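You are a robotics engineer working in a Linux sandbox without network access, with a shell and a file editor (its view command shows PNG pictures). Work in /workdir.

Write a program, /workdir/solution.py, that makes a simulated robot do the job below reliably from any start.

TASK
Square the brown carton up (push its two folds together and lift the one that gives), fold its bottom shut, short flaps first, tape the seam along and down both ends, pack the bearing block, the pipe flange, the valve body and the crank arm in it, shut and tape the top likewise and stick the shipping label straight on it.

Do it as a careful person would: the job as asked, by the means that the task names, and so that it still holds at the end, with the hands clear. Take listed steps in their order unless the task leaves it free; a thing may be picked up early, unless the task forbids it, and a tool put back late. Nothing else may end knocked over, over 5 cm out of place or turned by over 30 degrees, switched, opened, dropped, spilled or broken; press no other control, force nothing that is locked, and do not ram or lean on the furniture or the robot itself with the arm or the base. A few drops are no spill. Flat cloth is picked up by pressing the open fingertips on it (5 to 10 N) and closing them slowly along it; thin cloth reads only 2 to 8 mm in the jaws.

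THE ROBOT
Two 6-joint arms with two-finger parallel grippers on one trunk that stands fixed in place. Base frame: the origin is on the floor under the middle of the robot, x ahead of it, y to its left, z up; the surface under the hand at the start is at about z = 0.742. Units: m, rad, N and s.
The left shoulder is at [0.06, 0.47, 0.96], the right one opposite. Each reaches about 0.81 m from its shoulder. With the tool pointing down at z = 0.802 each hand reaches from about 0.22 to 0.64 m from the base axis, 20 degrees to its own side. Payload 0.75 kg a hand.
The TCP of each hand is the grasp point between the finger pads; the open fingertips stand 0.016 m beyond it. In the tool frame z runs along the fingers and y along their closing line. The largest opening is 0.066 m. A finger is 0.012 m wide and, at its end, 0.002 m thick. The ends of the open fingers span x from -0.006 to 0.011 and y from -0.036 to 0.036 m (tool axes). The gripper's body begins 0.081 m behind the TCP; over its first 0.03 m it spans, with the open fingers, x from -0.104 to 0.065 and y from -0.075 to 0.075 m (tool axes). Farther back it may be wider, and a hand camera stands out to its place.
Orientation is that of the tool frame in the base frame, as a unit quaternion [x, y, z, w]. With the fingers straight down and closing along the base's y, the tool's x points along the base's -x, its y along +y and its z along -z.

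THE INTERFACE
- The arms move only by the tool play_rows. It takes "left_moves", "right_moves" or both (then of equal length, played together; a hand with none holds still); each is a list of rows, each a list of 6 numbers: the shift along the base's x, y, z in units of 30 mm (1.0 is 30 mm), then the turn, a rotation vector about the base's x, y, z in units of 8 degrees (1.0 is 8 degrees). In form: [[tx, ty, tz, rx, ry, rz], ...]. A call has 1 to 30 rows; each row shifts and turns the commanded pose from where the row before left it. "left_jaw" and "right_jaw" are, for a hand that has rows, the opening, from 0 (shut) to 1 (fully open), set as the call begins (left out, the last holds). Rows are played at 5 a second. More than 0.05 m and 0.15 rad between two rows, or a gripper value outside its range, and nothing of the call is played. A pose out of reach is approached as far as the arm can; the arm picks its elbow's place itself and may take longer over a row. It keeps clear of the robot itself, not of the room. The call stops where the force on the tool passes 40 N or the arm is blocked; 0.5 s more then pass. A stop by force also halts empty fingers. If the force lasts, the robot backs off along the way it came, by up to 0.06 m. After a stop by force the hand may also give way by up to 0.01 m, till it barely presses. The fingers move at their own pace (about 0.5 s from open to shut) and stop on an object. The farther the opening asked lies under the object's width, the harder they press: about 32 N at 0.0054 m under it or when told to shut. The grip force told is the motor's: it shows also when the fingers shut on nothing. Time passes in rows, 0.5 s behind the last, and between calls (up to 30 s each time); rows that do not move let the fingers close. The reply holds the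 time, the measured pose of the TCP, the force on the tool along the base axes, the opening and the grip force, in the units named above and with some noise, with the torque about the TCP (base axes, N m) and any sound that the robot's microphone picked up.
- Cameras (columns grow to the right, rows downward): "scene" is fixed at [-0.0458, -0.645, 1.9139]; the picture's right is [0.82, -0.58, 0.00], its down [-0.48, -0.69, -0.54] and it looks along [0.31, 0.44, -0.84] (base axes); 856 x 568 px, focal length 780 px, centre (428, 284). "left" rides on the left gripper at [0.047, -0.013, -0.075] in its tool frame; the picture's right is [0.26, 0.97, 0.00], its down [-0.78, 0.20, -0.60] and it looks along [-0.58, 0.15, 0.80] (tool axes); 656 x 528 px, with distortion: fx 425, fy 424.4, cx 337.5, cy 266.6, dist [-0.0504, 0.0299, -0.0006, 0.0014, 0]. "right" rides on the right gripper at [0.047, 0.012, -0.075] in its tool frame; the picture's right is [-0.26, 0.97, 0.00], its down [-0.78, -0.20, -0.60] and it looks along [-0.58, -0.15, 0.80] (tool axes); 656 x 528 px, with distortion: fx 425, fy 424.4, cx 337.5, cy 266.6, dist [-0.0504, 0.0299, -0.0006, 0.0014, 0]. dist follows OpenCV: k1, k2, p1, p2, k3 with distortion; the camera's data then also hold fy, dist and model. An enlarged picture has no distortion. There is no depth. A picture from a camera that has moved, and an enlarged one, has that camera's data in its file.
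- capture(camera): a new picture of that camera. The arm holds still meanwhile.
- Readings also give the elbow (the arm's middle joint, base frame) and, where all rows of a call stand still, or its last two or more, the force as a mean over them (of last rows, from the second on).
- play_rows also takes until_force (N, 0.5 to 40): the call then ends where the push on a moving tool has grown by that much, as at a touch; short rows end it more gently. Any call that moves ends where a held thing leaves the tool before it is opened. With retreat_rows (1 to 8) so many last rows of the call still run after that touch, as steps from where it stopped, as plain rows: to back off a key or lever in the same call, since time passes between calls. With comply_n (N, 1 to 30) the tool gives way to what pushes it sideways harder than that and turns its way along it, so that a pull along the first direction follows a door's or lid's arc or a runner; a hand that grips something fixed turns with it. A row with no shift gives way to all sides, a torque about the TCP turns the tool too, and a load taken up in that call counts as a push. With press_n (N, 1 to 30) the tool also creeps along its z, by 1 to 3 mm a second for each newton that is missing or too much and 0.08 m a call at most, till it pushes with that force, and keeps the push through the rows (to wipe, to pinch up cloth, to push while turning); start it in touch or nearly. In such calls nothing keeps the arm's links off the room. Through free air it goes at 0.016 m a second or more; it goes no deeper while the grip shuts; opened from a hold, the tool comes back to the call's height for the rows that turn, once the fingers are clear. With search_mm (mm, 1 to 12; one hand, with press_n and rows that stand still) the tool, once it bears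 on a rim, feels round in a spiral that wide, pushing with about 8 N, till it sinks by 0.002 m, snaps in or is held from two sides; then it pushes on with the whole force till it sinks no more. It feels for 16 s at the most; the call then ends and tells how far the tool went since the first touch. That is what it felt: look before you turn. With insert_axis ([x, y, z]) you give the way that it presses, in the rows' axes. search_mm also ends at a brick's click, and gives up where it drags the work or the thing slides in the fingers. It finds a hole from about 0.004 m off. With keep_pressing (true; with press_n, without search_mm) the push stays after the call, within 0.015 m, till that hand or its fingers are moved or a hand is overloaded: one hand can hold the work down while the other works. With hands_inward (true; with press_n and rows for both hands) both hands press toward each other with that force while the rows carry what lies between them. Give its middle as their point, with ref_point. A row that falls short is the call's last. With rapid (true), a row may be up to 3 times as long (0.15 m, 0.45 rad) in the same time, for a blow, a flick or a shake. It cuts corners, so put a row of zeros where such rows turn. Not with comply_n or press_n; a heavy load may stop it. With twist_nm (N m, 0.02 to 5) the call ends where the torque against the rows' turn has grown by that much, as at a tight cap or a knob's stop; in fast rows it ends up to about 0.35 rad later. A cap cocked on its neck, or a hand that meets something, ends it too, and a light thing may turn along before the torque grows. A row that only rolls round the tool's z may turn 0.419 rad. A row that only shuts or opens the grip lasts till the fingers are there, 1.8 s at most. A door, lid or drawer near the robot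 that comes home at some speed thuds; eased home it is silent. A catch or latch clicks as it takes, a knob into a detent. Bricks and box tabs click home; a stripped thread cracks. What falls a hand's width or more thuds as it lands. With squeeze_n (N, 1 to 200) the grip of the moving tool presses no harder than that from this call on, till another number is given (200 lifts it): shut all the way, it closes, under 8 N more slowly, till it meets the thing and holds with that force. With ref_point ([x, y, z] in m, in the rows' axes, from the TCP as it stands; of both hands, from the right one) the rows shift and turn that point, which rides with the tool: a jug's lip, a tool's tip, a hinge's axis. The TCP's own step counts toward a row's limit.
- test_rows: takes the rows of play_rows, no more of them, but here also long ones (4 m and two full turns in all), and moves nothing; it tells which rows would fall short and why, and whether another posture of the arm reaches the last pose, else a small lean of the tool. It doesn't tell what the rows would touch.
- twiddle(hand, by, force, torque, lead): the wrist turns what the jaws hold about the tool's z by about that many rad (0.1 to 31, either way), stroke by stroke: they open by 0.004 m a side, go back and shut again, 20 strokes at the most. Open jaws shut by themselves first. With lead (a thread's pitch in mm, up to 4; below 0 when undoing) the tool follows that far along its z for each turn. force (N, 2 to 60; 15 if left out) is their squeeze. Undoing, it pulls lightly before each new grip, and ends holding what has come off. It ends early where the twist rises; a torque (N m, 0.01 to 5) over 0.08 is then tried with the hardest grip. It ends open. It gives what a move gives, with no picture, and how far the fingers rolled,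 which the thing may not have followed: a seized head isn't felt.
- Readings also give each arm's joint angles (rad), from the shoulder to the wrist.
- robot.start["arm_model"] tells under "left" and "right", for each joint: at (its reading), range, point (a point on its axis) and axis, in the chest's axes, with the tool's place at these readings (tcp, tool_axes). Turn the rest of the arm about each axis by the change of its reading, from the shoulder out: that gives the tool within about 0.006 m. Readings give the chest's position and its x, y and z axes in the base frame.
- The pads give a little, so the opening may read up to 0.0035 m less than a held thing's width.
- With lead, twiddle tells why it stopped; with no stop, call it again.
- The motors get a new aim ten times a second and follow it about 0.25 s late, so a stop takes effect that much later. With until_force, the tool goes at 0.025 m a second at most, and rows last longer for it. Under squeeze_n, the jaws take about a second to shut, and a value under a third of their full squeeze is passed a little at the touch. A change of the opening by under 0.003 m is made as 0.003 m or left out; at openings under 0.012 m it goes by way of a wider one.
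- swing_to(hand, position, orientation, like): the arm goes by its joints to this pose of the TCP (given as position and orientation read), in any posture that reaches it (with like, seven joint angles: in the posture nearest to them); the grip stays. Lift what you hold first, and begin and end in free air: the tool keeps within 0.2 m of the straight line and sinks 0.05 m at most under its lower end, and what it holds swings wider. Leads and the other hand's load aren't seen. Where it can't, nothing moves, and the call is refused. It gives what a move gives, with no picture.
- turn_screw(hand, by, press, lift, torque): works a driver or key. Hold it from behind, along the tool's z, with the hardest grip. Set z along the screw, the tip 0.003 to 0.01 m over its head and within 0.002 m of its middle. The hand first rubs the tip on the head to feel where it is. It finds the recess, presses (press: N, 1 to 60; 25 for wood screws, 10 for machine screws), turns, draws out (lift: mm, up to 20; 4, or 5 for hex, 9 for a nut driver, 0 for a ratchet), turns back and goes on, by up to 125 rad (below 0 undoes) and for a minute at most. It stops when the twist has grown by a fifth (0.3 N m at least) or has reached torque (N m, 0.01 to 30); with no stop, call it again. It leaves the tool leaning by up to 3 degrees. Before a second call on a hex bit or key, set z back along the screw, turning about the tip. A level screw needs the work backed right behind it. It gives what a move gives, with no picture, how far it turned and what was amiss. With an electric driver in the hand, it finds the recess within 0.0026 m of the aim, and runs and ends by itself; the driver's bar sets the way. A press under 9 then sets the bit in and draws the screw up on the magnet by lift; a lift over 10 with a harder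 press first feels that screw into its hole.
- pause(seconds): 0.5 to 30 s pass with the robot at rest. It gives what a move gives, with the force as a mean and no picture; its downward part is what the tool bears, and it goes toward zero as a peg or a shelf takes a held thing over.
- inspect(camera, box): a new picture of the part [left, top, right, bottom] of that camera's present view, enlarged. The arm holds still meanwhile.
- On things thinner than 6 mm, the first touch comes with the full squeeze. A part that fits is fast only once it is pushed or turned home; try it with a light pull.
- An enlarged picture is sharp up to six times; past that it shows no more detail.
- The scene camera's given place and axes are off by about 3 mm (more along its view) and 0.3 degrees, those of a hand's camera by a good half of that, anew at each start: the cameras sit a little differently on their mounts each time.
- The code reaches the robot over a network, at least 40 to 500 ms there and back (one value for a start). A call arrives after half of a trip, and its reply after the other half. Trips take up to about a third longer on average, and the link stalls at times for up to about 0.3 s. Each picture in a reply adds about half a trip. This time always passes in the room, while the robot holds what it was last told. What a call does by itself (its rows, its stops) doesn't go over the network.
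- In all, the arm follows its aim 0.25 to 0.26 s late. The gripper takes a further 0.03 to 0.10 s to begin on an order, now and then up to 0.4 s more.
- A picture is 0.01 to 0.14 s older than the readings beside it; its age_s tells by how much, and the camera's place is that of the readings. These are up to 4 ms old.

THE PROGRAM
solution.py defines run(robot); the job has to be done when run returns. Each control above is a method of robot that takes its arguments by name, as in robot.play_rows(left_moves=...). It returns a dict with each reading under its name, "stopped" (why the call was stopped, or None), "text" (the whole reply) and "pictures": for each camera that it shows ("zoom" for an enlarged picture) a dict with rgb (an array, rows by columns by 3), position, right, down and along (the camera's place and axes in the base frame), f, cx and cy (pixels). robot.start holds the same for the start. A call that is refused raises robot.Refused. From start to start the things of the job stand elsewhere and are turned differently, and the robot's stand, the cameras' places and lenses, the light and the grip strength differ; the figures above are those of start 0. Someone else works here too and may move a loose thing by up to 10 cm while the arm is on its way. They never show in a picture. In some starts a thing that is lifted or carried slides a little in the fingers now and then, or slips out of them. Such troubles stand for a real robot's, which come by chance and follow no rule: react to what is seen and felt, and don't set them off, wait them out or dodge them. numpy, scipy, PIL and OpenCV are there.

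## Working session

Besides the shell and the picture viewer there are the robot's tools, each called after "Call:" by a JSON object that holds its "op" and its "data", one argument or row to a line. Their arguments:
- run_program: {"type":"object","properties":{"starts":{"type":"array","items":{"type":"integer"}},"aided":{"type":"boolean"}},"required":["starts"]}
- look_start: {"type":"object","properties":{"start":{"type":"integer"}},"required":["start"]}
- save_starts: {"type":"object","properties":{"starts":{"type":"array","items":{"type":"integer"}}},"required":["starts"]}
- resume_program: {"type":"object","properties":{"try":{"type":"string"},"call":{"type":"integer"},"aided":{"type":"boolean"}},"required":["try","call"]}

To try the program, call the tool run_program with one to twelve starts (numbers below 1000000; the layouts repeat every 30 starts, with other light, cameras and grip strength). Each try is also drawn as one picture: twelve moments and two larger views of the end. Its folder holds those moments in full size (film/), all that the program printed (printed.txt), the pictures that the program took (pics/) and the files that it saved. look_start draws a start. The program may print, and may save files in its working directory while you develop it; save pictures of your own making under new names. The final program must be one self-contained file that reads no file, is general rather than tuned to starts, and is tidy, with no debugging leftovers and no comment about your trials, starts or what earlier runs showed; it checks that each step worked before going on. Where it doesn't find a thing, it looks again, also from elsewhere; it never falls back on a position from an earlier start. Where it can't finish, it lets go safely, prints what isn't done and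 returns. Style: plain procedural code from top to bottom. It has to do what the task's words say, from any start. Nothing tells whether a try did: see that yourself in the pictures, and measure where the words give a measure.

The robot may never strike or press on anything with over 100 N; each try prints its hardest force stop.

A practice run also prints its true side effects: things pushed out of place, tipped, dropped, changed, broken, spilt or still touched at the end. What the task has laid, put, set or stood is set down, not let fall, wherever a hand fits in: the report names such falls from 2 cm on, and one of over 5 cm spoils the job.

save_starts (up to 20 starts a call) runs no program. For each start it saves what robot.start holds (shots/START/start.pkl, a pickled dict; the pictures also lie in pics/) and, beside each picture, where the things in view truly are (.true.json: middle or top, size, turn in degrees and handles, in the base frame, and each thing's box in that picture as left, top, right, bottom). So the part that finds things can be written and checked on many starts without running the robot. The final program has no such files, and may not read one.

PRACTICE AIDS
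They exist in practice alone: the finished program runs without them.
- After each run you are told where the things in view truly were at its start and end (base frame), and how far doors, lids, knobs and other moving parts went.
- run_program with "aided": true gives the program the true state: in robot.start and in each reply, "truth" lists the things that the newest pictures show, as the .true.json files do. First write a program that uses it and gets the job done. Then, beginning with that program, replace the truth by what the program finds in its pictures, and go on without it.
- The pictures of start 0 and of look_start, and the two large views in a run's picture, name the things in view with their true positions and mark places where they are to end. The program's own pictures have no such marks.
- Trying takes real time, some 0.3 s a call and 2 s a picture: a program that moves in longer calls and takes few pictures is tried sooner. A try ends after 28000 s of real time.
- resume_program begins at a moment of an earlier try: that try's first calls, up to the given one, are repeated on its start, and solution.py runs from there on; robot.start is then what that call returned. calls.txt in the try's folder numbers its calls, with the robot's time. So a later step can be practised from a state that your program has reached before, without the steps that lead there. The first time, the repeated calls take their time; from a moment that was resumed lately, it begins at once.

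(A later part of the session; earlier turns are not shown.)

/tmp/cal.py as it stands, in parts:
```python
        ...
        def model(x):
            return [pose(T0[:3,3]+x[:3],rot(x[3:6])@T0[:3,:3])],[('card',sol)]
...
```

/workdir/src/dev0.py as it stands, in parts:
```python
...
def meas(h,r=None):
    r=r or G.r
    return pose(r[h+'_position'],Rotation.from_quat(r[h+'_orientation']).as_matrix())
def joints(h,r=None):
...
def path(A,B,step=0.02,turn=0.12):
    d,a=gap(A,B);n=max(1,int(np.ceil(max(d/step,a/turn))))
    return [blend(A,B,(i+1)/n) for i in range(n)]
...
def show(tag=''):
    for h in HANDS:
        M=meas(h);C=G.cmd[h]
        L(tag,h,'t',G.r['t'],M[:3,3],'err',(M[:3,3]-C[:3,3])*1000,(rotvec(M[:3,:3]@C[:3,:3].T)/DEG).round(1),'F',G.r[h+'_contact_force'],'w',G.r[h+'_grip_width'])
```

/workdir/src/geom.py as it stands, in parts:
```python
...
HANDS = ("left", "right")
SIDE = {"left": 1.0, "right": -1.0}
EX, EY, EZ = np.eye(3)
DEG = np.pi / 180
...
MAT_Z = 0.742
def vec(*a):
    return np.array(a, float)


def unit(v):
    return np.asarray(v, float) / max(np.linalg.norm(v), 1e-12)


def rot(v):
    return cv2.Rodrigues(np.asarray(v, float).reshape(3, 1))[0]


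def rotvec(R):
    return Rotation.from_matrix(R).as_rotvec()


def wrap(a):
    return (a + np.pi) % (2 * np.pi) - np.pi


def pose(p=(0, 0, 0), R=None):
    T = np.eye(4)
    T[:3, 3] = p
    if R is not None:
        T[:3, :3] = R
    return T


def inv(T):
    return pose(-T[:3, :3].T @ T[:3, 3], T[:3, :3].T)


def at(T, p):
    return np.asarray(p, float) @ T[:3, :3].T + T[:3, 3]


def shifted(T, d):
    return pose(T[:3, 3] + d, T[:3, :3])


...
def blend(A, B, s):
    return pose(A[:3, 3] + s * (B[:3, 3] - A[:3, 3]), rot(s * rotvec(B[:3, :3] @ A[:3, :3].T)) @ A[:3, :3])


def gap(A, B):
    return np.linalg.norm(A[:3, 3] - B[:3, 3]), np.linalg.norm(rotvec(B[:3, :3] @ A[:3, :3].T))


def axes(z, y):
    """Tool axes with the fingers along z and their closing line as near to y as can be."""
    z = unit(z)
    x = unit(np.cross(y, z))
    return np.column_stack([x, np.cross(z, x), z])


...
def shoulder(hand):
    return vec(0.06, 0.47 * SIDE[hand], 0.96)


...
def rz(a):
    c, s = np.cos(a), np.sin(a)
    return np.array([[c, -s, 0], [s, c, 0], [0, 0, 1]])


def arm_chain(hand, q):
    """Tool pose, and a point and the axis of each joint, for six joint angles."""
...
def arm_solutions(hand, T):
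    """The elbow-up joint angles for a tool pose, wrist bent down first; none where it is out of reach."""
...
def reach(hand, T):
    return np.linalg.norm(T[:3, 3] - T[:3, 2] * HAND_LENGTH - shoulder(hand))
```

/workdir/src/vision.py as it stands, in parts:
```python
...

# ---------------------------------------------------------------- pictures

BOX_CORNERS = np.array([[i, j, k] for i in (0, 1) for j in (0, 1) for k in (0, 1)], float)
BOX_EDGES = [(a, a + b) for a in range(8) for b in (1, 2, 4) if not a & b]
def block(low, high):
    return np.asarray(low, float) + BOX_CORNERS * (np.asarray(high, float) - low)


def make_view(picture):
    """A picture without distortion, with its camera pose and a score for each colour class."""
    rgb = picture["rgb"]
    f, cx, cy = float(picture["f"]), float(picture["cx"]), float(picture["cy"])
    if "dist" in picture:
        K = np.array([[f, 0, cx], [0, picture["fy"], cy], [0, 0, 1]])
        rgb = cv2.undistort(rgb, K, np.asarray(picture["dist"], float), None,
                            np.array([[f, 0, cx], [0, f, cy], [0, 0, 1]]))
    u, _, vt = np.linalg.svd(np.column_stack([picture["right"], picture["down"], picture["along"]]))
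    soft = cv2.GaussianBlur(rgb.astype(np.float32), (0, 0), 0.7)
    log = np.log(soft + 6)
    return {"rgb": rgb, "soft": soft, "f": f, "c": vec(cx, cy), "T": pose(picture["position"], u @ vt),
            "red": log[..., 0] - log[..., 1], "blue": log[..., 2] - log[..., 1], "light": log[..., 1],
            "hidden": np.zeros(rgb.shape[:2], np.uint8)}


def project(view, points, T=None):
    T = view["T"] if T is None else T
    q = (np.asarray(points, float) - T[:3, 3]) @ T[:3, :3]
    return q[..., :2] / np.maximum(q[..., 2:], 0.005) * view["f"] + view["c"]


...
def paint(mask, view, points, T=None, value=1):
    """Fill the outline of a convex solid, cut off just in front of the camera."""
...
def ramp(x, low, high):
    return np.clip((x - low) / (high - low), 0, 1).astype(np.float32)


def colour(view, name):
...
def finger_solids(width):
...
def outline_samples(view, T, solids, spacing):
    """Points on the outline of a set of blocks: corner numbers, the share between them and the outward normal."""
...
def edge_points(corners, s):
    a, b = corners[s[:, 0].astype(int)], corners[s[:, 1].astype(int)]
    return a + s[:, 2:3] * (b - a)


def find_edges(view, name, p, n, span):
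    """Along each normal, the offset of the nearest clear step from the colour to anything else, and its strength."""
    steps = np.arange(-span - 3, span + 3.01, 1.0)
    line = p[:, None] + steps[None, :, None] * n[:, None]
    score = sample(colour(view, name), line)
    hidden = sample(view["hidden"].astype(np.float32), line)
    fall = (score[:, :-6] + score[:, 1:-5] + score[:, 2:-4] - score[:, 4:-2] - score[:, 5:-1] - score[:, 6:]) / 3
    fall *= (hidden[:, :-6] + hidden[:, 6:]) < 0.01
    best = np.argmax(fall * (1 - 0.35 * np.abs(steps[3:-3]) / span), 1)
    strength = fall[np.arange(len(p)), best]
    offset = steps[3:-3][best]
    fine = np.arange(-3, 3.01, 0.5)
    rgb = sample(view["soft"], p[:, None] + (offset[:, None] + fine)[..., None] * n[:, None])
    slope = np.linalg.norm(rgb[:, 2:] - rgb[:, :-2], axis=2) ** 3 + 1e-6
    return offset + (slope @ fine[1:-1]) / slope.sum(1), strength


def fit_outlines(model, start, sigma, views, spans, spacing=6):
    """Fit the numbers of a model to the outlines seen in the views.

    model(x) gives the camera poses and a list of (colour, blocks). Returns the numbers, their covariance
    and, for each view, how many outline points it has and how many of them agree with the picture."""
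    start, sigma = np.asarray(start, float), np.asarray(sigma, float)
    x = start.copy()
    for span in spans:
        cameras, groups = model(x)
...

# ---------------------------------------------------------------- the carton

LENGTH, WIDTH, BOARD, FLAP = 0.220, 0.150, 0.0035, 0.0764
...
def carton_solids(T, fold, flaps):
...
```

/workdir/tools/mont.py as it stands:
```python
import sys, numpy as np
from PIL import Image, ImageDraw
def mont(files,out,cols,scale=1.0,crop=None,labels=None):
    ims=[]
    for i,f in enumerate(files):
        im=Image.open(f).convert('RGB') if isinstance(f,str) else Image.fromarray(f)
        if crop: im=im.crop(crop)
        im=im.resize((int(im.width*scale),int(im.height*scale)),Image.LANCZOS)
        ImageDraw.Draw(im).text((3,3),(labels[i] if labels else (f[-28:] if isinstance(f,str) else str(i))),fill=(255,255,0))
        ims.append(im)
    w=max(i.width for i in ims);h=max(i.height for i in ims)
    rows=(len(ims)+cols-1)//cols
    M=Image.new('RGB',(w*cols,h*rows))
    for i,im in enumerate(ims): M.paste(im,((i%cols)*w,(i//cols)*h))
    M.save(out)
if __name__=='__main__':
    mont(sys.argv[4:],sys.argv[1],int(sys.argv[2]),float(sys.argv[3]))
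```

```bash
cd /workdir
python3 - <<'E'
s=open('src/vision.py').read()
a=s.index('def fit_outlines');b=s.index('# ---------------------------------------------------------------- the carton')
new='''def camera_pose(view, errors):
    """Where the camera truly is, and how each calibration number shifts and turns it."""
    J = np.zeros((6, len(errors)))
    if view["camera"] == "scene":
        J[:, :6] = np.eye(6)
        T = view["read"]
        return pose(T[:3, 3] + errors[:3], rot(errors[3:6]) @ T[:3, :3]), J
    hand, k = view["camera"], ERRORS_AT[view["camera"]]
    tool, points, dirs = arm_chain(hand, view["joints"] + errors[k:k + 6])
    mount = inv(arm_chain(hand, view["joints"])[0]) @ view["read"]
    T = tool @ pose(mount[:3, 3] + errors[k + 6:k + 9], rot(errors[k + 9:k + 12]) @ mount[:3, :3])
    J[:3, k:k + 6] = np.cross(dirs, T[:3, 3] - points).T
    J[3:, k:k + 6] = dirs.T
    J[:3, k + 6:k + 9] = J[3:, k + 9:k + 12] = tool[:3, :3]
    return T, J


def fit_outlines(S, model, start, sigma, views, spans=(24, 14, 8, 5, 4), spacing=6, learn=False):
    """Fit the numbers of a model to the outlines seen in the views; model(x) is a list of (colour, blocks).

    Returns the numbers, their spread and, for each view, the count of outline points and of those that agree
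    with the picture. With learn, the calibration is fitted along with the model and kept."""
    start, sigma = np.asarray(start, float), np.asarray(sigma, float)
    n, m = len(start), len(S["errors"]) if learn else 0
    centre = np.concatenate([start, S["errors"][:m], np.zeros(6 * len(views))])
    prior = np.diag(np.concatenate([sigma, np.ones(m)] + [v["jitter"] for v in views]) ** -2.0)
    prior[n:n + m, n:n + m] = np.linalg.inv(S["errors cov"])[:m, :m]
    z, H, counts = centre.copy(), prior, np.zeros((len(views), 2), int)
    for span in spans:
        groups = model(z[:n])
        nudged = [model(z[:n] + 1e-3 * sigma * e) for e in np.eye(n)]
        rows, misses, trusts, owners = [], [], [], []
        for i, view in enumerate(views):
            T, chain = camera_pose(view, z[n:n + m] if learn else S["errors"])
            own = slice(n + m + 6 * i, n + m + 6 * i + 6)
            T = view["T"] = pose(T[:3, 3] + z[own][:3], rot(z[own][3:]) @ T[:3, :3])
            for g, (name, solids) in enumerate(groups):
                s = outline_samples(view, T, solids, spacing)
                if not len(s):
                    continue
                X = edge_points(solids.reshape(-1, 3), s)
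                p, normal = project(view, X), s[:, 3:]
                offset, strength = find_edges(view, name, p, normal, span * max(1.0, view["f"] / 1100))
                depth = (X - T[:3, 3]) @ T[:3, 2]
                slope = np.column_stack([normal * view["f"], -np.sum(normal * (p - view["c"]), 1)]) / depth[:, None] @ T[:3, :3].T
                J = np.zeros((len(s), len(z)))
                for k in range(n):
                    J[:, k] = np.sum(slope * (edge_points(nudged[k][g][1].reshape(-1, 3), s) - X), 1) / (1e-3 * sigma[k])
                J[:, own] = -np.hstack([slope, np.cross(X - T[:3, 3], slope)])
                J[:, n:n + m] = J[:, own] @ chain[:, :m]
                coarse = max(1.0, view["f"] / 1100)
                rows.append(J / coarse)
                misses.append(-offset / coarse)
                trusts.append(ramp(strength, 0.2, 0.5))
                owners.append(np.full(len(s), i))
        if not rows:
            break
        J, r, trust, owner = np.vstack(rows), np.concatenate(misses), np.concatenate(trusts), np.concatenate(owners)
        step = np.zeros(len(z))
        for scale in np.maximum(span / vec(1.5, 2.5, 3.5, 4.5), 0.8):
            weight = trust / (1 + ((r + J @ step) / scale) ** 2) ** 2 / (4 * scale ** 2)
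            H = J.T @ (weight[:, None] * J) + prior
            step = -np.linalg.solve(H, J.T @ (weight * r) + prior @ (z - centre))
        z = z + step
        good = (np.abs(r + J @ step) < 2.0) & (trust > 0.3)
        counts = np.array([[np.sum(owner == i), np.sum(good[owner == i])] for i in range(len(views))])
    cov = np.linalg.inv(H)
    if learn:
        S["errors"], S["errors cov"] = z[n:n + m], cov[n:n + m, n:n + m]
    return z[:n], np.sqrt(np.diag(cov)[:n]), counts


def ground_map(view, image, z, xs, ys):
    """An image of the view laid on the level z, and where that level is seen."""
    X, Y = np.meshgrid(xs, ys, indexing="ij")
    points = np.stack([X, Y, np.full_like(X, z)], -1)
    uv = project(view, points).astype(np.float32)
    seen = cv2.remap(1 - view["hidden"], uv, None, cv2.INTER_NEAREST) > 0
    seen &= (points - view["T"][:3, 3]) @ view["T"][:3, 2] > 0.03
    return cv2.remap(image, uv, None, cv2.INTER_LINEAR), seen


def robot_solids(hand, q, width):
    """Rough blocks round an arm, for telling which parts of a picture it hides."""
    tool, points, dirs = arm_chain(hand, q)
    solids = [at(tool, s) for s in finger_solids(width)]
    solids.append(at(tool, block((-0.045, -0.078, -0.125), (0.045, 0.078, -0.058))))
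    solids.append(at(tool, block((-0.125, -0.030, -0.150), (0.070, 0.035, -0.060))))
    solids.append(at(tool, block((-0.050, -0.045, -0.230), (0.045, 0.045, -0.110))))
    for a, b in ((points[1], points[2]), (points[2], points[3])):
        solids.append(at(pose(a, axes(b - a, dirs[1])), block((-0.06, -0.05, -0.04), (0.045, 0.05, np.linalg.norm(b - a) + 0.02))))
    solids.append(shoulder(hand) + block((-0.10, -0.10, -0.13), (0.10, 0.10, 0.03)))
    return solids


'''
s=s[:a]+new+s[b:]
s=s.replace('''def make_view(picture):
    """A picture without distortion, with its camera pose and a score for each colour class."""
''','''def make_view(S, camera, picture, reply):
    """A picture without distortion, with its camera's true pose and a mask of what the robot hides."""
''')
a=s.index('    return {"rgb": rgb');b=s.index('def project')
s=s[:a]+'''    view = {"camera": camera, "rgb": rgb, "soft": soft, "f": f, "c": vec(cx, cy), "read": pose(picture["position"], u @ vt),
            "red": log[..., 0] - log[..., 1], "blue": log[..., 2] - log[..., 1], "light": log[..., 1],
            "jitter": np.repeat([0.0005, 0.0008] if camera == "scene" else [0.001, 0.004], 3)}
    if camera != "scene":
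        view["joints"] = read_joints(reply, camera)
    view["T"] = camera_pose(view, S["errors"])[0]
    hidden = np.zeros(rgb.shape[:2], np.uint8)
    for hand in HANDS:
        k = ERRORS_AT[hand]
        solids = robot_solids(hand, read_joints(reply, hand) + S["errors"][k:k + 6], reply[hand + "_grip_width"])
        for solid in solids[:2] if hand == camera else solids:
            paint(hidden, view, solid)
    view["hidden"] = cv2.dilate(hidden, np.ones((9, 9), np.uint8))
    return view


def read_joints(reply, hand):
    return np.delete(np.array(reply[hand + "_joint angles"], float), 2)


'''+s[b:]
s=s.replace('''BOX_CORNERS =''','''# The calibration: shift and turn of the scene camera, then for each arm six joint offsets and its camera's shift and turn.
ERRORS_AT = {"left": 6, "right": 18}
ARM_SPREAD = np.concatenate([vec(0.8, 0.5, 0.6, 2.5, 2.0, 2.5) * DEG, np.full(3, 0.002), np.full(3, 0.2 * DEG)])
ERRORS_SPREAD = np.concatenate([np.full(3, 0.004), np.full(3, 0.3 * DEG), ARM_SPREAD, ARM_SPREAD])
BOX_CORNERS =''',1)
s=s.replace("steps = np.arange(-span - 3, span + 3.01, 1.0)","steps = np.arange(-int(span) - 3, int(span) + 3.01, 1.0)")
open('src/vision.py','w').write(s)
E
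cat > src/motion.py <<'E'
from vision import *

# ---------------------------------------------------------------- moving

JAW = 0.066
TIP = vec(0.004, 0, 0.016)


class Trouble(Exception):
    """A step that can't be finished."""


def note(*a):
    pass


def begin(robot):
    S = {"robot": robot, "reply": robot.start, "errors": np.zeros(len(ERRORS_SPREAD)), "errors cov": np.diag(ERRORS_SPREAD ** 2),
         "order": {}, "aim": {}, "bias": {hand: np.zeros(6) for hand in HANDS}}
    for hand in HANDS:
        resume_from_here(S, hand)
    return S


def read_pose(S, hand):
    reply = S["reply"]
    return pose(reply[hand + "_position"], Rotation.from_quat(reply[hand + "_orientation"]).as_matrix())


def offsets(S, hand):
    return S["errors"][ERRORS_AT[hand]:ERRORS_AT[hand] + 6]


def tool(S, hand):
    """Where the tool truly is."""
    q = read_joints(S["reply"], hand)
    return arm_chain(hand, q + offsets(S, hand))[0] @ inv(arm_chain(hand, q)[0]) @ read_pose(S, hand)


def tip(S, hand):
    return at(tool(S, hand), TIP)


def tip_pose(p, R):
    return pose(p - R @ TIP, R)


def width(S, hand):
    return S["reply"][hand + "_grip_width"]


def resume_from_here(S, hand):
    S["order"][hand] = read_pose(S, hand)
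    S["aim"][hand] = tool(S, hand)
    S["bias"][hand] = np.zeros(6)


def orders_for(S, hand, path):
    """The poses to command so that the tool truly follows the path."""
    q, bias, orders = read_joints(S["reply"], hand), S["bias"][hand], []
    for T in path:
        found = arm_solutions(hand, T)
        if found:
            q = min(found, key=lambda s: np.abs(wrap(s - q))[3:].sum())
        T = arm_chain(hand, q - offsets(S, hand))[0] @ inv(arm_chain(hand, q)[0]) @ T
        orders.append(pose(T[:3, 3] + bias[:3], rot(bias[3:]) @ T[:3, :3]))
    return orders


def follow(S, left=None, right=None, jaws=None, **options):
    """Play paths of true tool poses, one pose to a row. Returns why they were cut short, or None."""
    paths = {hand: list(path) for hand, path in zip(HANDS, (left, right)) if path is not None}
    count = max(len(path) for path in paths.values())
    paths = {hand: path + path[-1:] * (count - len(path)) for hand, path in paths.items()}
    done = 0
    while done < count:
        orders = {hand: orders_for(S, hand, path[done:done + 30]) for hand, path in paths.items()}
        rows, used = {hand: [] for hand in paths}, 0
        for k in range(min(30, count - done)):
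            gaps = [gap(S["order"][hand], orders[hand][k]) for hand in paths]
            parts = min(30, max(1, *(int(np.ceil(max(d / 0.048, a / 0.145))) for d, a in gaps)))
            if len(rows[next(iter(paths))]) + parts > 30:
                break
            for hand in paths:
                A, B = S["order"][hand], orders[hand][k]
                row = np.concatenate([(B[:3, 3] - A[:3, 3]) / 0.03, rotvec(B[:3, :3] @ A[:3, :3].T) / (8 * DEG)]) / parts
                rows[hand] += [row.tolist()] * parts
                S["order"][hand], S["aim"][hand] = B, paths[hand][done + k]
            used += 1
        call = dict(options)
        for hand in paths:
            call[hand + "_moves"] = rows[hand]
            if jaws and hand in jaws and done == 0:
                call[hand + "_jaw"] = float(np.clip(jaws[hand] / JAW, 0, 1))
        S["reply"] = S["robot"].play_rows(**call)
        done += used
        if S["reply"]["stopped"]:
            note("stopped", S["reply"]["stopped"])
            for hand in paths:
                resume_from_here(S, hand)
            return S["reply"]["stopped"]
    return None


def move(S, left=None, right=None, step=0.035, turn=0.14, **options):
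    """Straight lines through one pose or a list of poses for each hand; lists are walked side by side."""
    goals = {hand: [g] if isinstance(g, np.ndarray) else list(g) for hand, g in zip(HANDS, (left, right)) if g is not None}
    paths, last = {hand: [] for hand in goals}, dict(S["aim"])
    for k in range(max(len(g) for g in goals.values())):
        ahead = {hand: g[min(k, len(g) - 1)] for hand, g in goals.items()}
        count = max(1, *(int(np.ceil(max(np.divide(gap(last[hand], T), (step, turn))) - 1e-6)) for hand, T in ahead.items()))
        for hand, T in ahead.items():
            paths[hand] += [blend(last[hand], T, (i + 1) / count) for i in range(count)]
            last[hand] = T
    return follow(S, **paths, **options)


def go(S, hand, goal, jaw=None, **options):
    return move(S, **{hand: goal}, jaws=None if jaw is None else {hand: jaw}, **options)


def set_jaw(S, hand, opening, rows=3, **options):
    follow(S, **{hand: [S["aim"][hand]] * rows}, jaws={hand: opening}, **options)
    return width(S, hand)


def lag(S, hand):
    """How far the tool is from its aim: shift and turn."""
    A, T = S["aim"][hand], tool(S, hand)
    return np.concatenate([A[:3, 3] - T[:3, 3], rotvec(A[:3, :3] @ T[:3, :3].T)])


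def settle(S, *hands, within=0.002, tries=3):
    """In free air, take out what the soft joints leave between the aim and the tool."""
    for _ in range(tries):
        off = [hand for hand in hands if np.linalg.norm(lag(S, hand)[:3]) > within or np.linalg.norm(lag(S, hand)[3:]) > 0.03]
        if not off:
            return
        for hand in off:
            limit = np.repeat([0.02, 0.12], 3)
            S["bias"][hand] = np.clip(S["bias"][hand] + 0.85 * lag(S, hand), -limit, limit)
        follow(S, **{hand: [S["aim"][hand]] for hand in off})


def rest(S, seconds=0.5):
    S["reply"] = S["robot"].pause(seconds=seconds)


def look(S, camera):
    return make_view(S, camera, S["robot"].capture(camera=camera)["pictures"][camera], S["reply"])


def look_closely(S, points):
    """An enlarged picture of the scene camera round these points."""
    picture = S["scene"]
    h, w = picture["rgb"].shape[:2]
    uv = project(picture, points)
    size = min(max(np.ptp(uv[:, 0]) / w, np.ptp(uv[:, 1]) / h, 1 / 6) * vec(w, h), vec(w, h), key=lambda s: s[0])
    corner = np.clip((uv.min(0) + uv.max(0) - size) / 2, 0, vec(w, h) - size)
    box = [int(round(v)) for v in (*corner, *(corner + size))]
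    return make_view(S, "scene", S["robot"].inspect(camera="scene", box=box)["pictures"]["zoom"], S["reply"])


def leaning(tilt, towards, closing):
    """Tool axes with the fingers down, leant by tilt so that they point towards a bearing, closing along another."""
    z = vec(np.sin(tilt) * np.cos(towards), np.sin(tilt) * np.sin(towards), -np.cos(tilt))
    lean = rot(unit(np.cross(-EZ, z)) * abs(tilt))
    return lean @ axes(-EZ, vec(np.cos(closing), np.sin(closing), 0))


def parked(hand):
    return pose((0.27, 0.40 * SIDE[hand], 1.0), axes(-EZ, EY))
E
cat > src/survey.py <<'E'
from motion import *

# ---------------------------------------------------------------- the flat carton and the calibration

FLAT_FOLD = 2 * DEG
MAT_SIZE = vec(0.304, 0.423)
GRID_X, GRID_Y = np.arange(0.10, 0.80, 0.004), np.arange(-0.55, 0.45, 0.004)


def lying(x, y, yaw):
    """The carton on its front wall; at yaw 0 its top flaps point away from the robot."""
    return pose((x, y, MAT_Z + BOARD), rz(yaw - np.pi / 2))


def best_rectangle(score, size, yaws):
    """Middle, yaw and mean score of the rectangle that covers the most of a ground map."""
    best, cell = (-np.inf,), GRID_X[1] - GRID_X[0]
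    reach_ = int(np.hypot(*size) / 2 / cell) + 1
    X, Y = np.mgrid[-reach_:reach_ + 1, -reach_:reach_ + 1] * cell
    for yaw in yaws:
        inside = (np.abs(X * np.cos(yaw) + Y * np.sin(yaw)) < size[0] / 2) & (np.abs(Y * np.cos(yaw) - X * np.sin(yaw)) < size[1] / 2)
        total = cv2.filter2D(score, -1, inside.astype(np.float32) / inside.sum(), borderType=cv2.BORDER_CONSTANT)
        i, j = np.unravel_index(np.argmax(total), total.shape)
        if total[i, j] > best[0]:
            best = (total[i, j], vec(GRID_X[i], GRID_Y[j]), yaw)
    return best[1], best[2], best[0]


def mean_map(views, name, z):
    total, count = np.zeros((len(GRID_X), len(GRID_Y)), np.float32), 0
    for view in views:
        image, seen = ground_map(view, colour(view, name), z, GRID_X, GRID_Y)
        total, count = total + (2 * image - 1) * seen, count + seen
    return (total / np.maximum(count, 1)).astype(np.float32)


def flat_model(x):
    return [("card", carton_solids(lying(*x[:3]), FLAT_FOLD, {}))]


def guess_flat(views):
    middle, yaw, score = best_rectangle(mean_map(views, "card", 0.75), (0.25, 0.37), np.arange(-60, 61, 3) * DEG)
    return vec(*(middle + WIDTH / 2 * vec(-np.sin(yaw), np.cos(yaw))), yaw), score


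def viewing_pose(hand, target, distance, R):
    """The pose with these axes at which the free part of the hand's picture is centred on the target."""
    s = SIDE[hand]
    return pose(target - R @ (unit(vec(-0.42, 0.08 * s, 0.88)) * distance + vec(0.047, -0.012 * s, -0.075)), R)


def survey_poses(hand, target):
    s, poses = SIDE[hand], []
    for tilt, towards, yaw, distance in ((15, 50, -75, 0.40), (35, 20, -100, 0.36), (10, 70, -25, 0.40), (40, 85, -40, 0.33),
                                         (25, 60, 25, 0.38), (20, 45, 70, 0.36)):
        T = viewing_pose(hand, target, distance, leaning(tilt * DEG, -s * towards * DEG, np.pi / 2 + s * yaw * DEG))
        T[0, 3], T[2, 3] = np.clip(T[0, 3], 0.22, 0.5), max(T[2, 3], 0.92)
        while reach(hand, T) > 0.57:
            T = shifted(T, 0.01 * unit((shoulder(hand) - T[:3, 3]) * vec(1, 1, 0)))
        poses.append(T)
    return poses


def survey(S):
    """Find the flat carton and calibrate the cameras and the joints on it and on the mat."""
    first = [make_view(S, camera, picture, S["reply"]) for camera, picture in S["robot"].start["pictures"].items()]
    move(S, parked("left"), parked("right"), jaws={"left": JAW, "right": JAW})
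    S["scene"] = look(S, "scene")
    x, score = guess_flat(first + [S["scene"]])
    note("guess", x, score)
    middle = at(lying(*x), (WIDTH / 2, 0, 0))
    views = [look_closely(S, middle + block((-0.2, -0.27, 0), (0.2, 0.27, 0)))]
    for hand in HANDS:
        for T in survey_poses(hand, middle):
            go(S, hand, T)
            rest(S)
            views.append(look(S, hand))
        go(S, hand, parked(hand))
    S["views"] = views
    return calibrate(S, views, x)


def calibrate(S, views, x):
    spread = S["errors cov"]
    x, _, counts = fit_outlines(S, flat_model, x, (0.02, 0.02, 0.08), views, (50, 40, 30, 20, 12, 8, 5), 8, learn=True)
    note("carton", x, counts.T)
    mat = best_rectangle(mean_map(views, "not bench", MAT_Z), MAT_SIZE, [0.0])
    S["errors cov"] = spread
    x, sd, counts = fit_outlines(S, flat_model, x, (0.02, 0.02, 0.08), views, (8, 5, 4, 4), learn=True)
    note("carton", x, sd, counts.T, mat)
    note("errors", S["errors"][:6], S["errors"][6:12] / DEG, S["errors"][12:15], S["errors"][18:24] / DEG, S["errors"][24:27])
    S["flat"] = x
    return x
E
cat > src/dev.py <<'E'
import pickle,sys,os,json
import motion
from motion import *
LOG=[None]
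def fmt(x):
    if isinstance(x,np.ndarray): return np.round(x,4).tolist() if x.dtype.kind=='f' else x.tolist()
    if isinstance(x,(float,np.floating)): return round(float(x),4)
    if isinstance(x,(tuple,list)): return [fmt(y) for y in x]
    if isinstance(x,dict): return {k:fmt(y) for k,y in x.items()}
    return x
def L(*a):
    if LOG[0] is None: LOG[0]=open('log.txt','w')
    print(*[fmt(x) for x in a],file=LOG[0],flush=True)
def hook():
    for m in list(sys.modules.values()):
        if getattr(m,'__file__','') and str(m.__file__).startswith('/workdir/src') and hasattr(m,'note'): m.note=L
def save(S,tag):
    n=S['robot']._n+S.get('n0',0)*0
    d={k:v for k,v in S.items() if k not in('robot','views')}
    d['scene']={k:v for k,v in d['scene'].items() if k in('rgb','T','f','c','camera','read')}
    pickle.dump(d,open(f'state_{tag}.pkl','wb')); L('== saved',tag,'call',n,'t',S['reply']['t'])
def load(robot,run,tag):
    S=pickle.load(open(f'/workdir/runs/{run}/state_{tag}.pkl','rb')); S['robot']=robot
    return S
def truth(r):
    return {t['name'].replace('brown carton ',''):t for t in r.get('truth',[])}
def show(S,tag='',hands=HANDS):
    r=S['reply']
    for h in hands: L(tag,h,'t',r['t'],'tip',tip(S,h),'lag',(lag(S,h)[:3]*1000).round(1),(lag(S,h)[3:]/DEG).round(1),'F',r[h+'_contact_force'],'w',width(S,h))
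def angles(S,tag='',r=None):
    t=truth(r or S['reply'])
    c=t.get('brown carton',{})
    L(tag,'carton',c.get('centre'),c.get('yaw'),c.get('tilt'),{''.join(w[0] if w!='back' else 'k' for w in k.split()):v['now'] for k,v in t.items() if 'now' in v})
def snap(S,tag,c=(0.42,0,0.8),r=0.22,cams=()):
    uv=project(S['scene'],np.array(c)+block((-r*0.7,-r,-0.06),(r*0.7,r,r*0.5)))
    h,w=S['scene']['rgb'].shape[:2]
    k=min(1,max(np.ptp(uv[:,0])/w,np.ptp(uv[:,1])/h,1/6));size=k*vec(w,h)
    co=np.clip((uv.min(0)+uv.max(0)-size)/2,0,vec(w,h)-size)
    rr=S['robot'].inspect(camera='scene',box=[int(v) for v in (*co,*(co+size))])
    S['snapn']=S.get('snapn',0)+1
    cv2.imwrite(f"s_{S['snapn']:03d}_{tag}.png",rr['pictures']['zoom']['rgb'][...,::-1])
    for cam in cams:
        cv2.imwrite(f"s_{S['snapn']:03d}_{tag}_{cam}.png",S['robot'].capture(camera=cam)['pictures'][cam]['rgb'][...,::-1])
    if 'truth' in rr: angles(S,tag,rr)
    return rr
def draw(v,groups):
    im=v['rgb'].copy()
    im[v['hidden']>0]=im[v['hidden']>0]//2+np.array([0,0,60],'u1')
    for name,sol in groups:
        s=outline_samples(v,v['T'],sol,3)
        if len(s):
            for p in project(v,edge_points(sol.reshape(-1,3),s)): cv2.circle(im,(int(round(p[0])),int(round(p[1]))),1,(255,0,255),-1)
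    return im
E
cat > solution.py <<'E'
import sys; sys.path.insert(0,'/workdir/src')
from survey import *
from dev import *
hook()
def run(robot):
    S=begin(robot)
    x=survey(S)
    L(truth(robot.start).get('brown carton'))
    for i,v in enumerate(S['views']): cv2.imwrite(f'v_{i:02d}.png',draw(v,flat_model(x))[...,::-1])
    save(S,'cal')
E
cat > tools/last.sh <<'E'
#!/bin/bash
# usage: last.sh [run] [glob] [cols] [scale] : log + montage of newest run
d=${1:-$(ls -d /workdir/runs/* | tail -1)}; [ -d "$d" ] || d=/workdir/runs/$1; echo $d
cut -c1-${W:-330} $d/log.txt | tail -${N:-60}
cd $d; f=$(ls ${2:-s_*.png} 2>/dev/null); [ -n "$f" ] && python3 /workdir/tools/mont.py /tmp/m.png ${3:-3} ${4:-0.6} $f
exit 0
E
chmod +x tools/last.sh
```

```text
(no output)
```

Call:
{"op": "run_program", "data": {
  "starts": [19],
  "aided": true
}}

```text
start 19: the program ran to its end; ended at 63 s after 41 calls; force stops 0; side effects: none; picture: runs/007_start19/film.png
truly, at the start (base frame, m): brown carton middle [0.43, 0.075, 0.744], turned -90.0 degrees; bearing block middle [0.3, 0.312, 0.754], turned -170.0 degrees; brown carton inside top [0.385, 0.075, 0.82], turned -90.0 degrees; pipe flange middle [0.315, -0.28, 0.756], turned -94.0 degrees; valve body middle [0.292, 0.485, 0.757], turned 31.0 degrees; crank arm middle [0.296, -0.436, 0.752], turned 48.0 degrees; shipping label middle [0.45, 0.31, 0.815], turned -90.0 degrees; brown carton back bottom flap middle [0.341, -0.075, 0.753], turned to 0.0 degrees (shut 90.0, open 0.0); brown carton back wall middle [0.43, -0.075, 0.753], turned to 178.0 degrees (shut 90.0, open 0.0); brown carton front bottom flap middle [0.341, 0.075, 0.744], turned to 0.0 degrees (shut 90.0, open 0.0); brown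 carton back top flap middle [0.519, -0.075, 0.753], turned to 0.0 degrees (shut 90.0, open 0.0); brown carton left bottom flap middle [0.345, 0.11, 0.75], turned to 0.0 degrees (shut 90.0, open 0.0); brown carton left wall middle [0.43, 0.11, 0.75], turned to 2.0 degrees (shut 90.0, open 0.0); brown carton front top flap middle [0.519, 0.075, 0.744], turned to 0.0 degrees (shut 90.0, open 0.0); brown carton left top flap middle [0.515, 0.11, 0.75], turned to 0.0 degrees (shut 90.0, open 0.0); label feeder middle [0.476, 0.31, 0.777], turned -90.0 degrees
truly, at the end (base frame, m): brown carton middle [0.43, 0.075, 0.744], turned -90.0 degrees; bearing block middle [0.3, 0.312, 0.754], turned -170.0 degrees; brown carton inside top [0.385, 0.075, 0.82], turned -90.0 degrees; pipe flange middle [0.315, -0.28, 0.756], turned -94.0 degrees; valve body middle [0.292, 0.485, 0.757], turned 31.0 degrees; crank arm middle [0.296, -0.436, 0.752], turned 48.0 degrees; shipping label middle [0.45, 0.31, 0.815], turned -90.0 degrees; label feeder middle [0.476, 0.31, 0.777], turned -90.0 degrees; red tape gun middle [0.519, -0.326, 0.769], turned 10.0 degrees; brown carton left bottom flap middle [0.345, 0.11, 0.75], turned to 0.0 degrees (shut 90.0, open 0.0); brown carton right bottom flap middle [0.345, -0.11, 0.746], turned to -0.0 degrees (shut 90.0, open 0.0); brown carton left wall middle [0.43, 0.11, 0.75], turned to 2.0 degrees (shut 90.0, open 0.0); brown carton back bottom flap middle [0.341, -0.075, 0.753], turned to 0.0 degrees (shut 90.0, open 0.0); brown carton front bottom flap middle [0.341, 0.075, 0.744], turned to 0.0 degrees (shut 90.0, open 0.0); brown carton back wall middle [0.43, -0.075, 0.753], turned to 178.0 degrees (shut 90.0, open 0.0)
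truly, parts that move: brown carton back bottom flap turns from 90 (shut) to 0 (open) degrees: 0 at the start, 0 to 0 on the way, 0 at the end; brown carton back wall turns from 90 (shut) to 0 (open) degrees: 178 at the start, 178 to 178 on the way, 178 at the end; brown carton front bottom flap turns from 90 (shut) to 0 (open) degrees: 0 at the start, 0 to 0 on the way, 0 at the end; brown carton back top flap turns from 90 (shut) to 0 (open) degrees: 0 at the start, 0 to 0 on the way, 0 at the end; brown carton left bottom flap turns from 90 (shut) to 0 (open) degrees: 0 at the start, 0 to 0 on the way, 0 at the end; brown carton left wall turns from 90 (shut) to 0 (open) degrees: 2 at the start, 2 to 2 on the way, 2 at the end; brown carton front top flap turns from 90 (shut) to 0 (open) degrees: 0 at the start, 0 to 0 on the way, 0 at the end; brown carton left top flap turns from 90 (shut) to 0 (open) degrees: 0 at the start, 0 to 0 on the way, 0 at the end
```

```bash
cd /workdir; tools/last.sh "" "v_*.png" 5 0.45
```

```text
/workdir/runs/007_start19
guess [0.436, 0.077, 0.0] 0.9801
carton [0.4313, 0.0724, -0.0038] [[98, 115, 93, 134, 84, 101, 117, 116, 99, 137, 94, 102, 106], [77, 109, 92, 130, 74, 90, 114, 105, 99, 133, 86, 95, 106]]
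carton [0.4307, 0.0722, -0.0035] [0.0016, 0.0016, 0.0035] [[131, 158, 125, 183, 110, 135, 159, 151, 132, 188, 128, 133, 144], [102, 146, 124, 175, 99, 119, 156, 138, 130, 186, 116, 122, 143]] [[0.432, -0.002], 0.0, 0.9995]
errors [-0.002, 0.0014, 0.0027, -0.0006, -0.0011, -0.0044] [-0.8485, -0.1154, 0.1736, 2.9865, -0.415, -0.659] [-0.0003, -0.0, -0.0007] [-0.9147, -0.2299, 0.0497, 1.2751, 1.7557, -3.2313] [0.0011, 0.0012, -0.0014]
{'name': 'brown carton', 'centre': [0.43, 0.075, 0.744], 'size': [0.22, 0.101, 0.004], 'yaw': -90.0, 'tilt': 0, 'foot_top_z': [0.742, 0.745]}
== saved cal call 42 t 62.9
```

View /tmp/m.png

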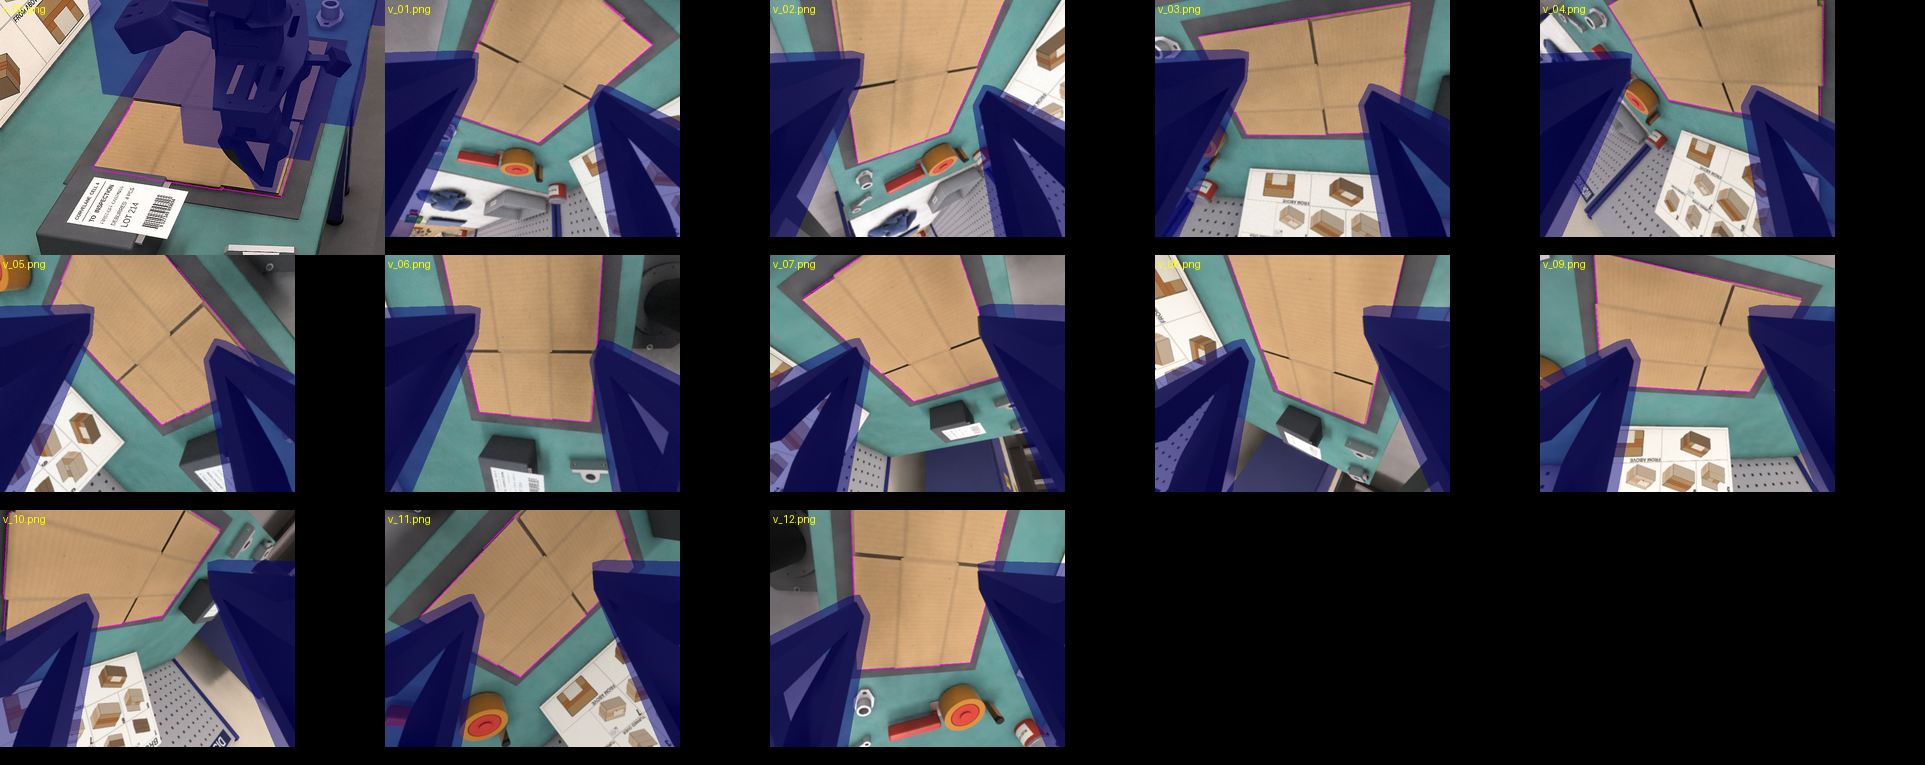

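```bash
cd /workdir; cat > solution.py <<'E'
import sys; sys.path.insert(0,'/workdir/src')
from survey import *
from dev import *
hook()
def run(robot):
    S=begin(robot)
    x=survey(S)
    L(truth(robot.start).get('brown carton'))
    save(S,'cal')
    go(S,'left',pose((0.2,0.62,1.0),axes(-EZ,EY)))
    out=[]
    for jaw in (JAW,0):
      for k,a in enumerate(range(-120,91,30)):
        R=leaning(60*DEG,50*DEG,140*DEG)@rz(a*DEG)
        go(S,'right',pose((0.50,-0.10,0.90),R),jaw=jaw);rest(S)
        v=look_closely(S,at(tool(S,'right'),(0,0,-0.11))+block((-0.12,)*3,(0.12,)*3))
        out.append((jaw,tool(S,'right'),{k:v[k] for k in('rgb','T','f','c')}))
        if jaw: cv2.imwrite(f'g_{k}.png',v['rgb'][...,::-1])
    pickle.dump(out,open('grip.pkl','wb'))
    go(S,'right',parked('right'),jaw=JAW)
    out=[]
    c=vec(0.62,-0.36,0.77)
    for k,(tilt,tow,yaw,d) in enumerate(((0,0,0,0.25),(10,90,70,0.25),(10,-90,-70,0.25),(30,0,0,0.25),(-15,0,0,0.3),(25,-90,-90,0.22))):
        T=viewing_pose('right',c,d,leaning(tilt*DEG,tow*DEG,np.pi/2+yaw*DEG));T[2,3]=max(T[2,3],0.88)
        go(S,'right',T);rest(S);v=look(S,'right');L(truth(S['reply']).get('red tape gun'))
        out.append({k:v[k] for k in('rgb','T','f','c')});cv2.imwrite(f't_{k}.png',v['rgb'][...,::-1])
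    pickle.dump(out,open('gun.pkl','wb'))
E
```

```text
(no output)
```

Call:
{"op": "run_program", "data": {
  "starts": [8],
  "aided": true
}}

```text
start 8: the program ran to its end; ended at 123 s after 109 calls; force stops 0; side effects: none; picture: runs/008_start8/film.png
truly, at the start (base frame, m): brown carton middle [0.447, 0.015, 0.744], turned -75.0 degrees; bearing block middle [0.4, 0.297, 0.754], turned 110.0 degrees; brown carton inside top [0.404, 0.003, 0.82], turned -75.0 degrees; pipe flange middle [0.323, -0.298, 0.757], turned 79.0 degrees; valve body middle [0.474, 0.313, 0.757], turned -98.0 degrees; crank arm middle [0.445, -0.506, 0.752], turned -4.0 degrees; shipping label middle [0.586, 0.265, 0.815], turned -107.0 degrees; brown carton back bottom flap middle [0.4, -0.153, 0.753], turned to 0.0 degrees (shut 90.0, open 0.0); brown carton front bottom flap middle [0.361, -0.008, 0.744], turned to 0.0 degrees (shut 90.0, open 0.0); brown carton left wall middle [0.438, 0.049, 0.75], turned to 2.0 degrees (shut 90.0, open 0.0); brown carton left bottom flap middle [0.356, 0.027, 0.75], turned to 0.0 degrees (shut 90.0, open 0.0); brown carton back wall middle [0.485, -0.13, 0.753], turned to 178.0 degrees (shut 90.0, open 0.0); brown carton left top flap middle [0.52, 0.07, 0.75], turned to 0.0 degrees (shut 90.0, open 0.0); label feeder middle [0.611, 0.258, 0.777], turned -107.0 degrees; brown carton front top flap middle [0.533, 0.037, 0.744], turned to 0.0 degrees (shut 90.0, open 0.0); brown carton back top flap middle [0.571, -0.107, 0.753], turned to 0.0 degrees (shut 90.0, open 0.0)
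truly, at the end (base frame, m): brown carton middle [0.447, 0.015, 0.744], turned -75.0 degrees; bearing block middle [0.4, 0.297, 0.754], turned 110.0 degrees; brown carton inside top [0.404, 0.003, 0.82], turned -75.0 degrees; pipe flange middle [0.323, -0.298, 0.757], turned 79.0 degrees; valve body middle [0.474, 0.313, 0.757], turned -98.0 degrees; crank arm middle [0.445, -0.506, 0.752], turned -4.0 degrees; shipping label middle [0.586, 0.265, 0.815], turned -107.0 degrees; red tape gun middle [0.541, -0.382, 0.769], turned 8.0 degrees; brown carton right wall middle [0.494, -0.164, 0.746], turned to 2.0 degrees (shut 90.0, open 0.0); brown carton right top flap middle [0.577, -0.142, 0.746], turned to -0.0 degrees (shut 90.0, open 0.0); brown carton back wall middle [0.485, -0.13, 0.753], turned to 178.0 degrees (shut 90.0, open 0.0); brown carton right bottom flap middle [0.412, -0.186, 0.746], turned to -0.0 degrees (shut 90.0, open 0.0); brown carton back top flap middle [0.571, -0.107, 0.753], turned to 0.0 degrees (shut 90.0, open 0.0); brown carton back bottom flap middle [0.4, -0.153, 0.753], turned to 0.0 degrees (shut 90.0, open 0.0); leaflet middle [0.863, -0.191, 0.873], turned -90.0 degrees; brown carton front top flap middle [0.533, 0.037, 0.744], turned to 0.0 degrees (shut 90.0, open 0.0)
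truly, parts that move: brown carton back bottom flap turns from 90 (shut) to 0 (open) degrees: 0 at the start, 0 to 0 on the way, 0 at the end; brown carton front bottom flap turns from 90 (shut) to 0 (open) degrees: 0 at the start, 0 to 0 on the way, 0 at the end; brown carton left wall turns from 90 (shut) to 0 (open) degrees: 2 at the start, 2 to 2 on the way, 2 at the end; brown carton left bottom flap turns from 90 (shut) to 0 (open) degrees: 0 at the start, 0 to 0 on the way, 0 at the end; brown carton back wall turns from 90 (shut) to 0 (open) degrees: 178 at the start, 178 to 178 on the way, 178 at the end; brown carton left top flap turns from 90 (shut) to 0 (open) degrees: 0 at the start, 0 to 0 on the way, 0 at the end; brown carton front top flap turns from 90 (shut) to 0 (open) degrees: 0 at the start, 0 to 0 on the way, 0 at the end; brown carton back top flap turns from 90 (shut) to 0 (open) degrees: 0 at the start, 0 to 0 on the way, 0 at the end
```

```bash
cd /workdir; tools/last.sh "" "g_*.png" 4 0.55
```

```text
/workdir/runs/008_start8
guess [0.4406, 0.0184, 0.2618] 0.9643
carton [0.4514, 0.0091, 0.2586] [[163, 115, 112, 128, 95, 116, 116, 116, 106, 139, 106, 94, 105], [153, 112, 106, 127, 90, 99, 113, 111, 104, 131, 97, 91, 104]]
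carton [0.4515, 0.0115, 0.2602] [0.0016, 0.0016, 0.0032] [[227, 156, 149, 173, 126, 159, 159, 153, 140, 183, 147, 126, 141], [221, 148, 141, 168, 126, 143, 155, 133, 139, 174, 136, 123, 139]] [[0.484, -0.054], 0.0, 0.9995]
errors [0.0012, -0.0016, 0.0029, -0.0013, -0.005, 0.0016] [-1.8, 0.0645, -0.0375, 4.1799, -0.2938, -1.0771] [0.0032, -0.0012, -0.0041] [0.7765, -0.0435, -0.1196, -2.8764, -0.6343, 0.3158] [-0.0018, 0.0001, 0.0037]
{'name': 'brown carton', 'centre': [0.447, 0.015, 0.744], 'size': [0.22, 0.101, 0.004], 'yaw': -75.0, 'tilt': 0, 'foot_top_z': [0.742, 0.745]}
== saved cal call 42 t 50.4
{'name': 'red tape gun', 'centre': [0.541, -0.382, 0.769], 'size': [0.307, 0.125, 0.058], 'yaw': 8.0, 'tilt': 0, 'foot_top_z': [0.74, 0.798], 'handles': [[0.451, -0.413, 0.769]]}
{'name': 'red tape gun', 'centre': [0.541, -0.382, 0.769], 'size': [0.307, 0.125, 0.058], 'yaw': 8.0, 'tilt': 0, 'foot_top_z': [0.74, 0.798], 'handles': [[0.451, -0.413, 0.769]]}
{'name': 'red tape gun', 'centre': [0.541, -0.382, 0.769], 'size': [0.307, 0.125, 0.058], 'yaw': 8.0, 'tilt': 0, 'foot_top_z': [0.74, 0.798], 'handles': [[0.451, -0.413, 0.769]]}
{'name': 'red tape gun', 'centre': [0.541, -0.382, 0.769], 'size': [0.307, 0.125, 0.058], 'yaw': 8.0, 'tilt': 0, 'foot_top_z': [0.74, 0.798], 'handles': [[0.451, -0.413, 0.769]]}
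{'name': 'red tape gun', 'centre': [0.541, -0.382, 0.769], 'size': [0.307, 0.125, 0.058], 'yaw': 8.0, 'tilt': 0, 'foot_top_z': [0.74, 0.798], 'handles': [[0.451, -0.413, 0.769]]}
{'name': 'red tape gun', 'centre': [0.541, -0.382, 0.769], 'size': [0.307, 0.125, 0.058], 'yaw': 8.0, 'tilt': 0, 'foot_top_z': [0.74, 0.798], 'handles': [[0.451, -0.413, 0.769]]}
```

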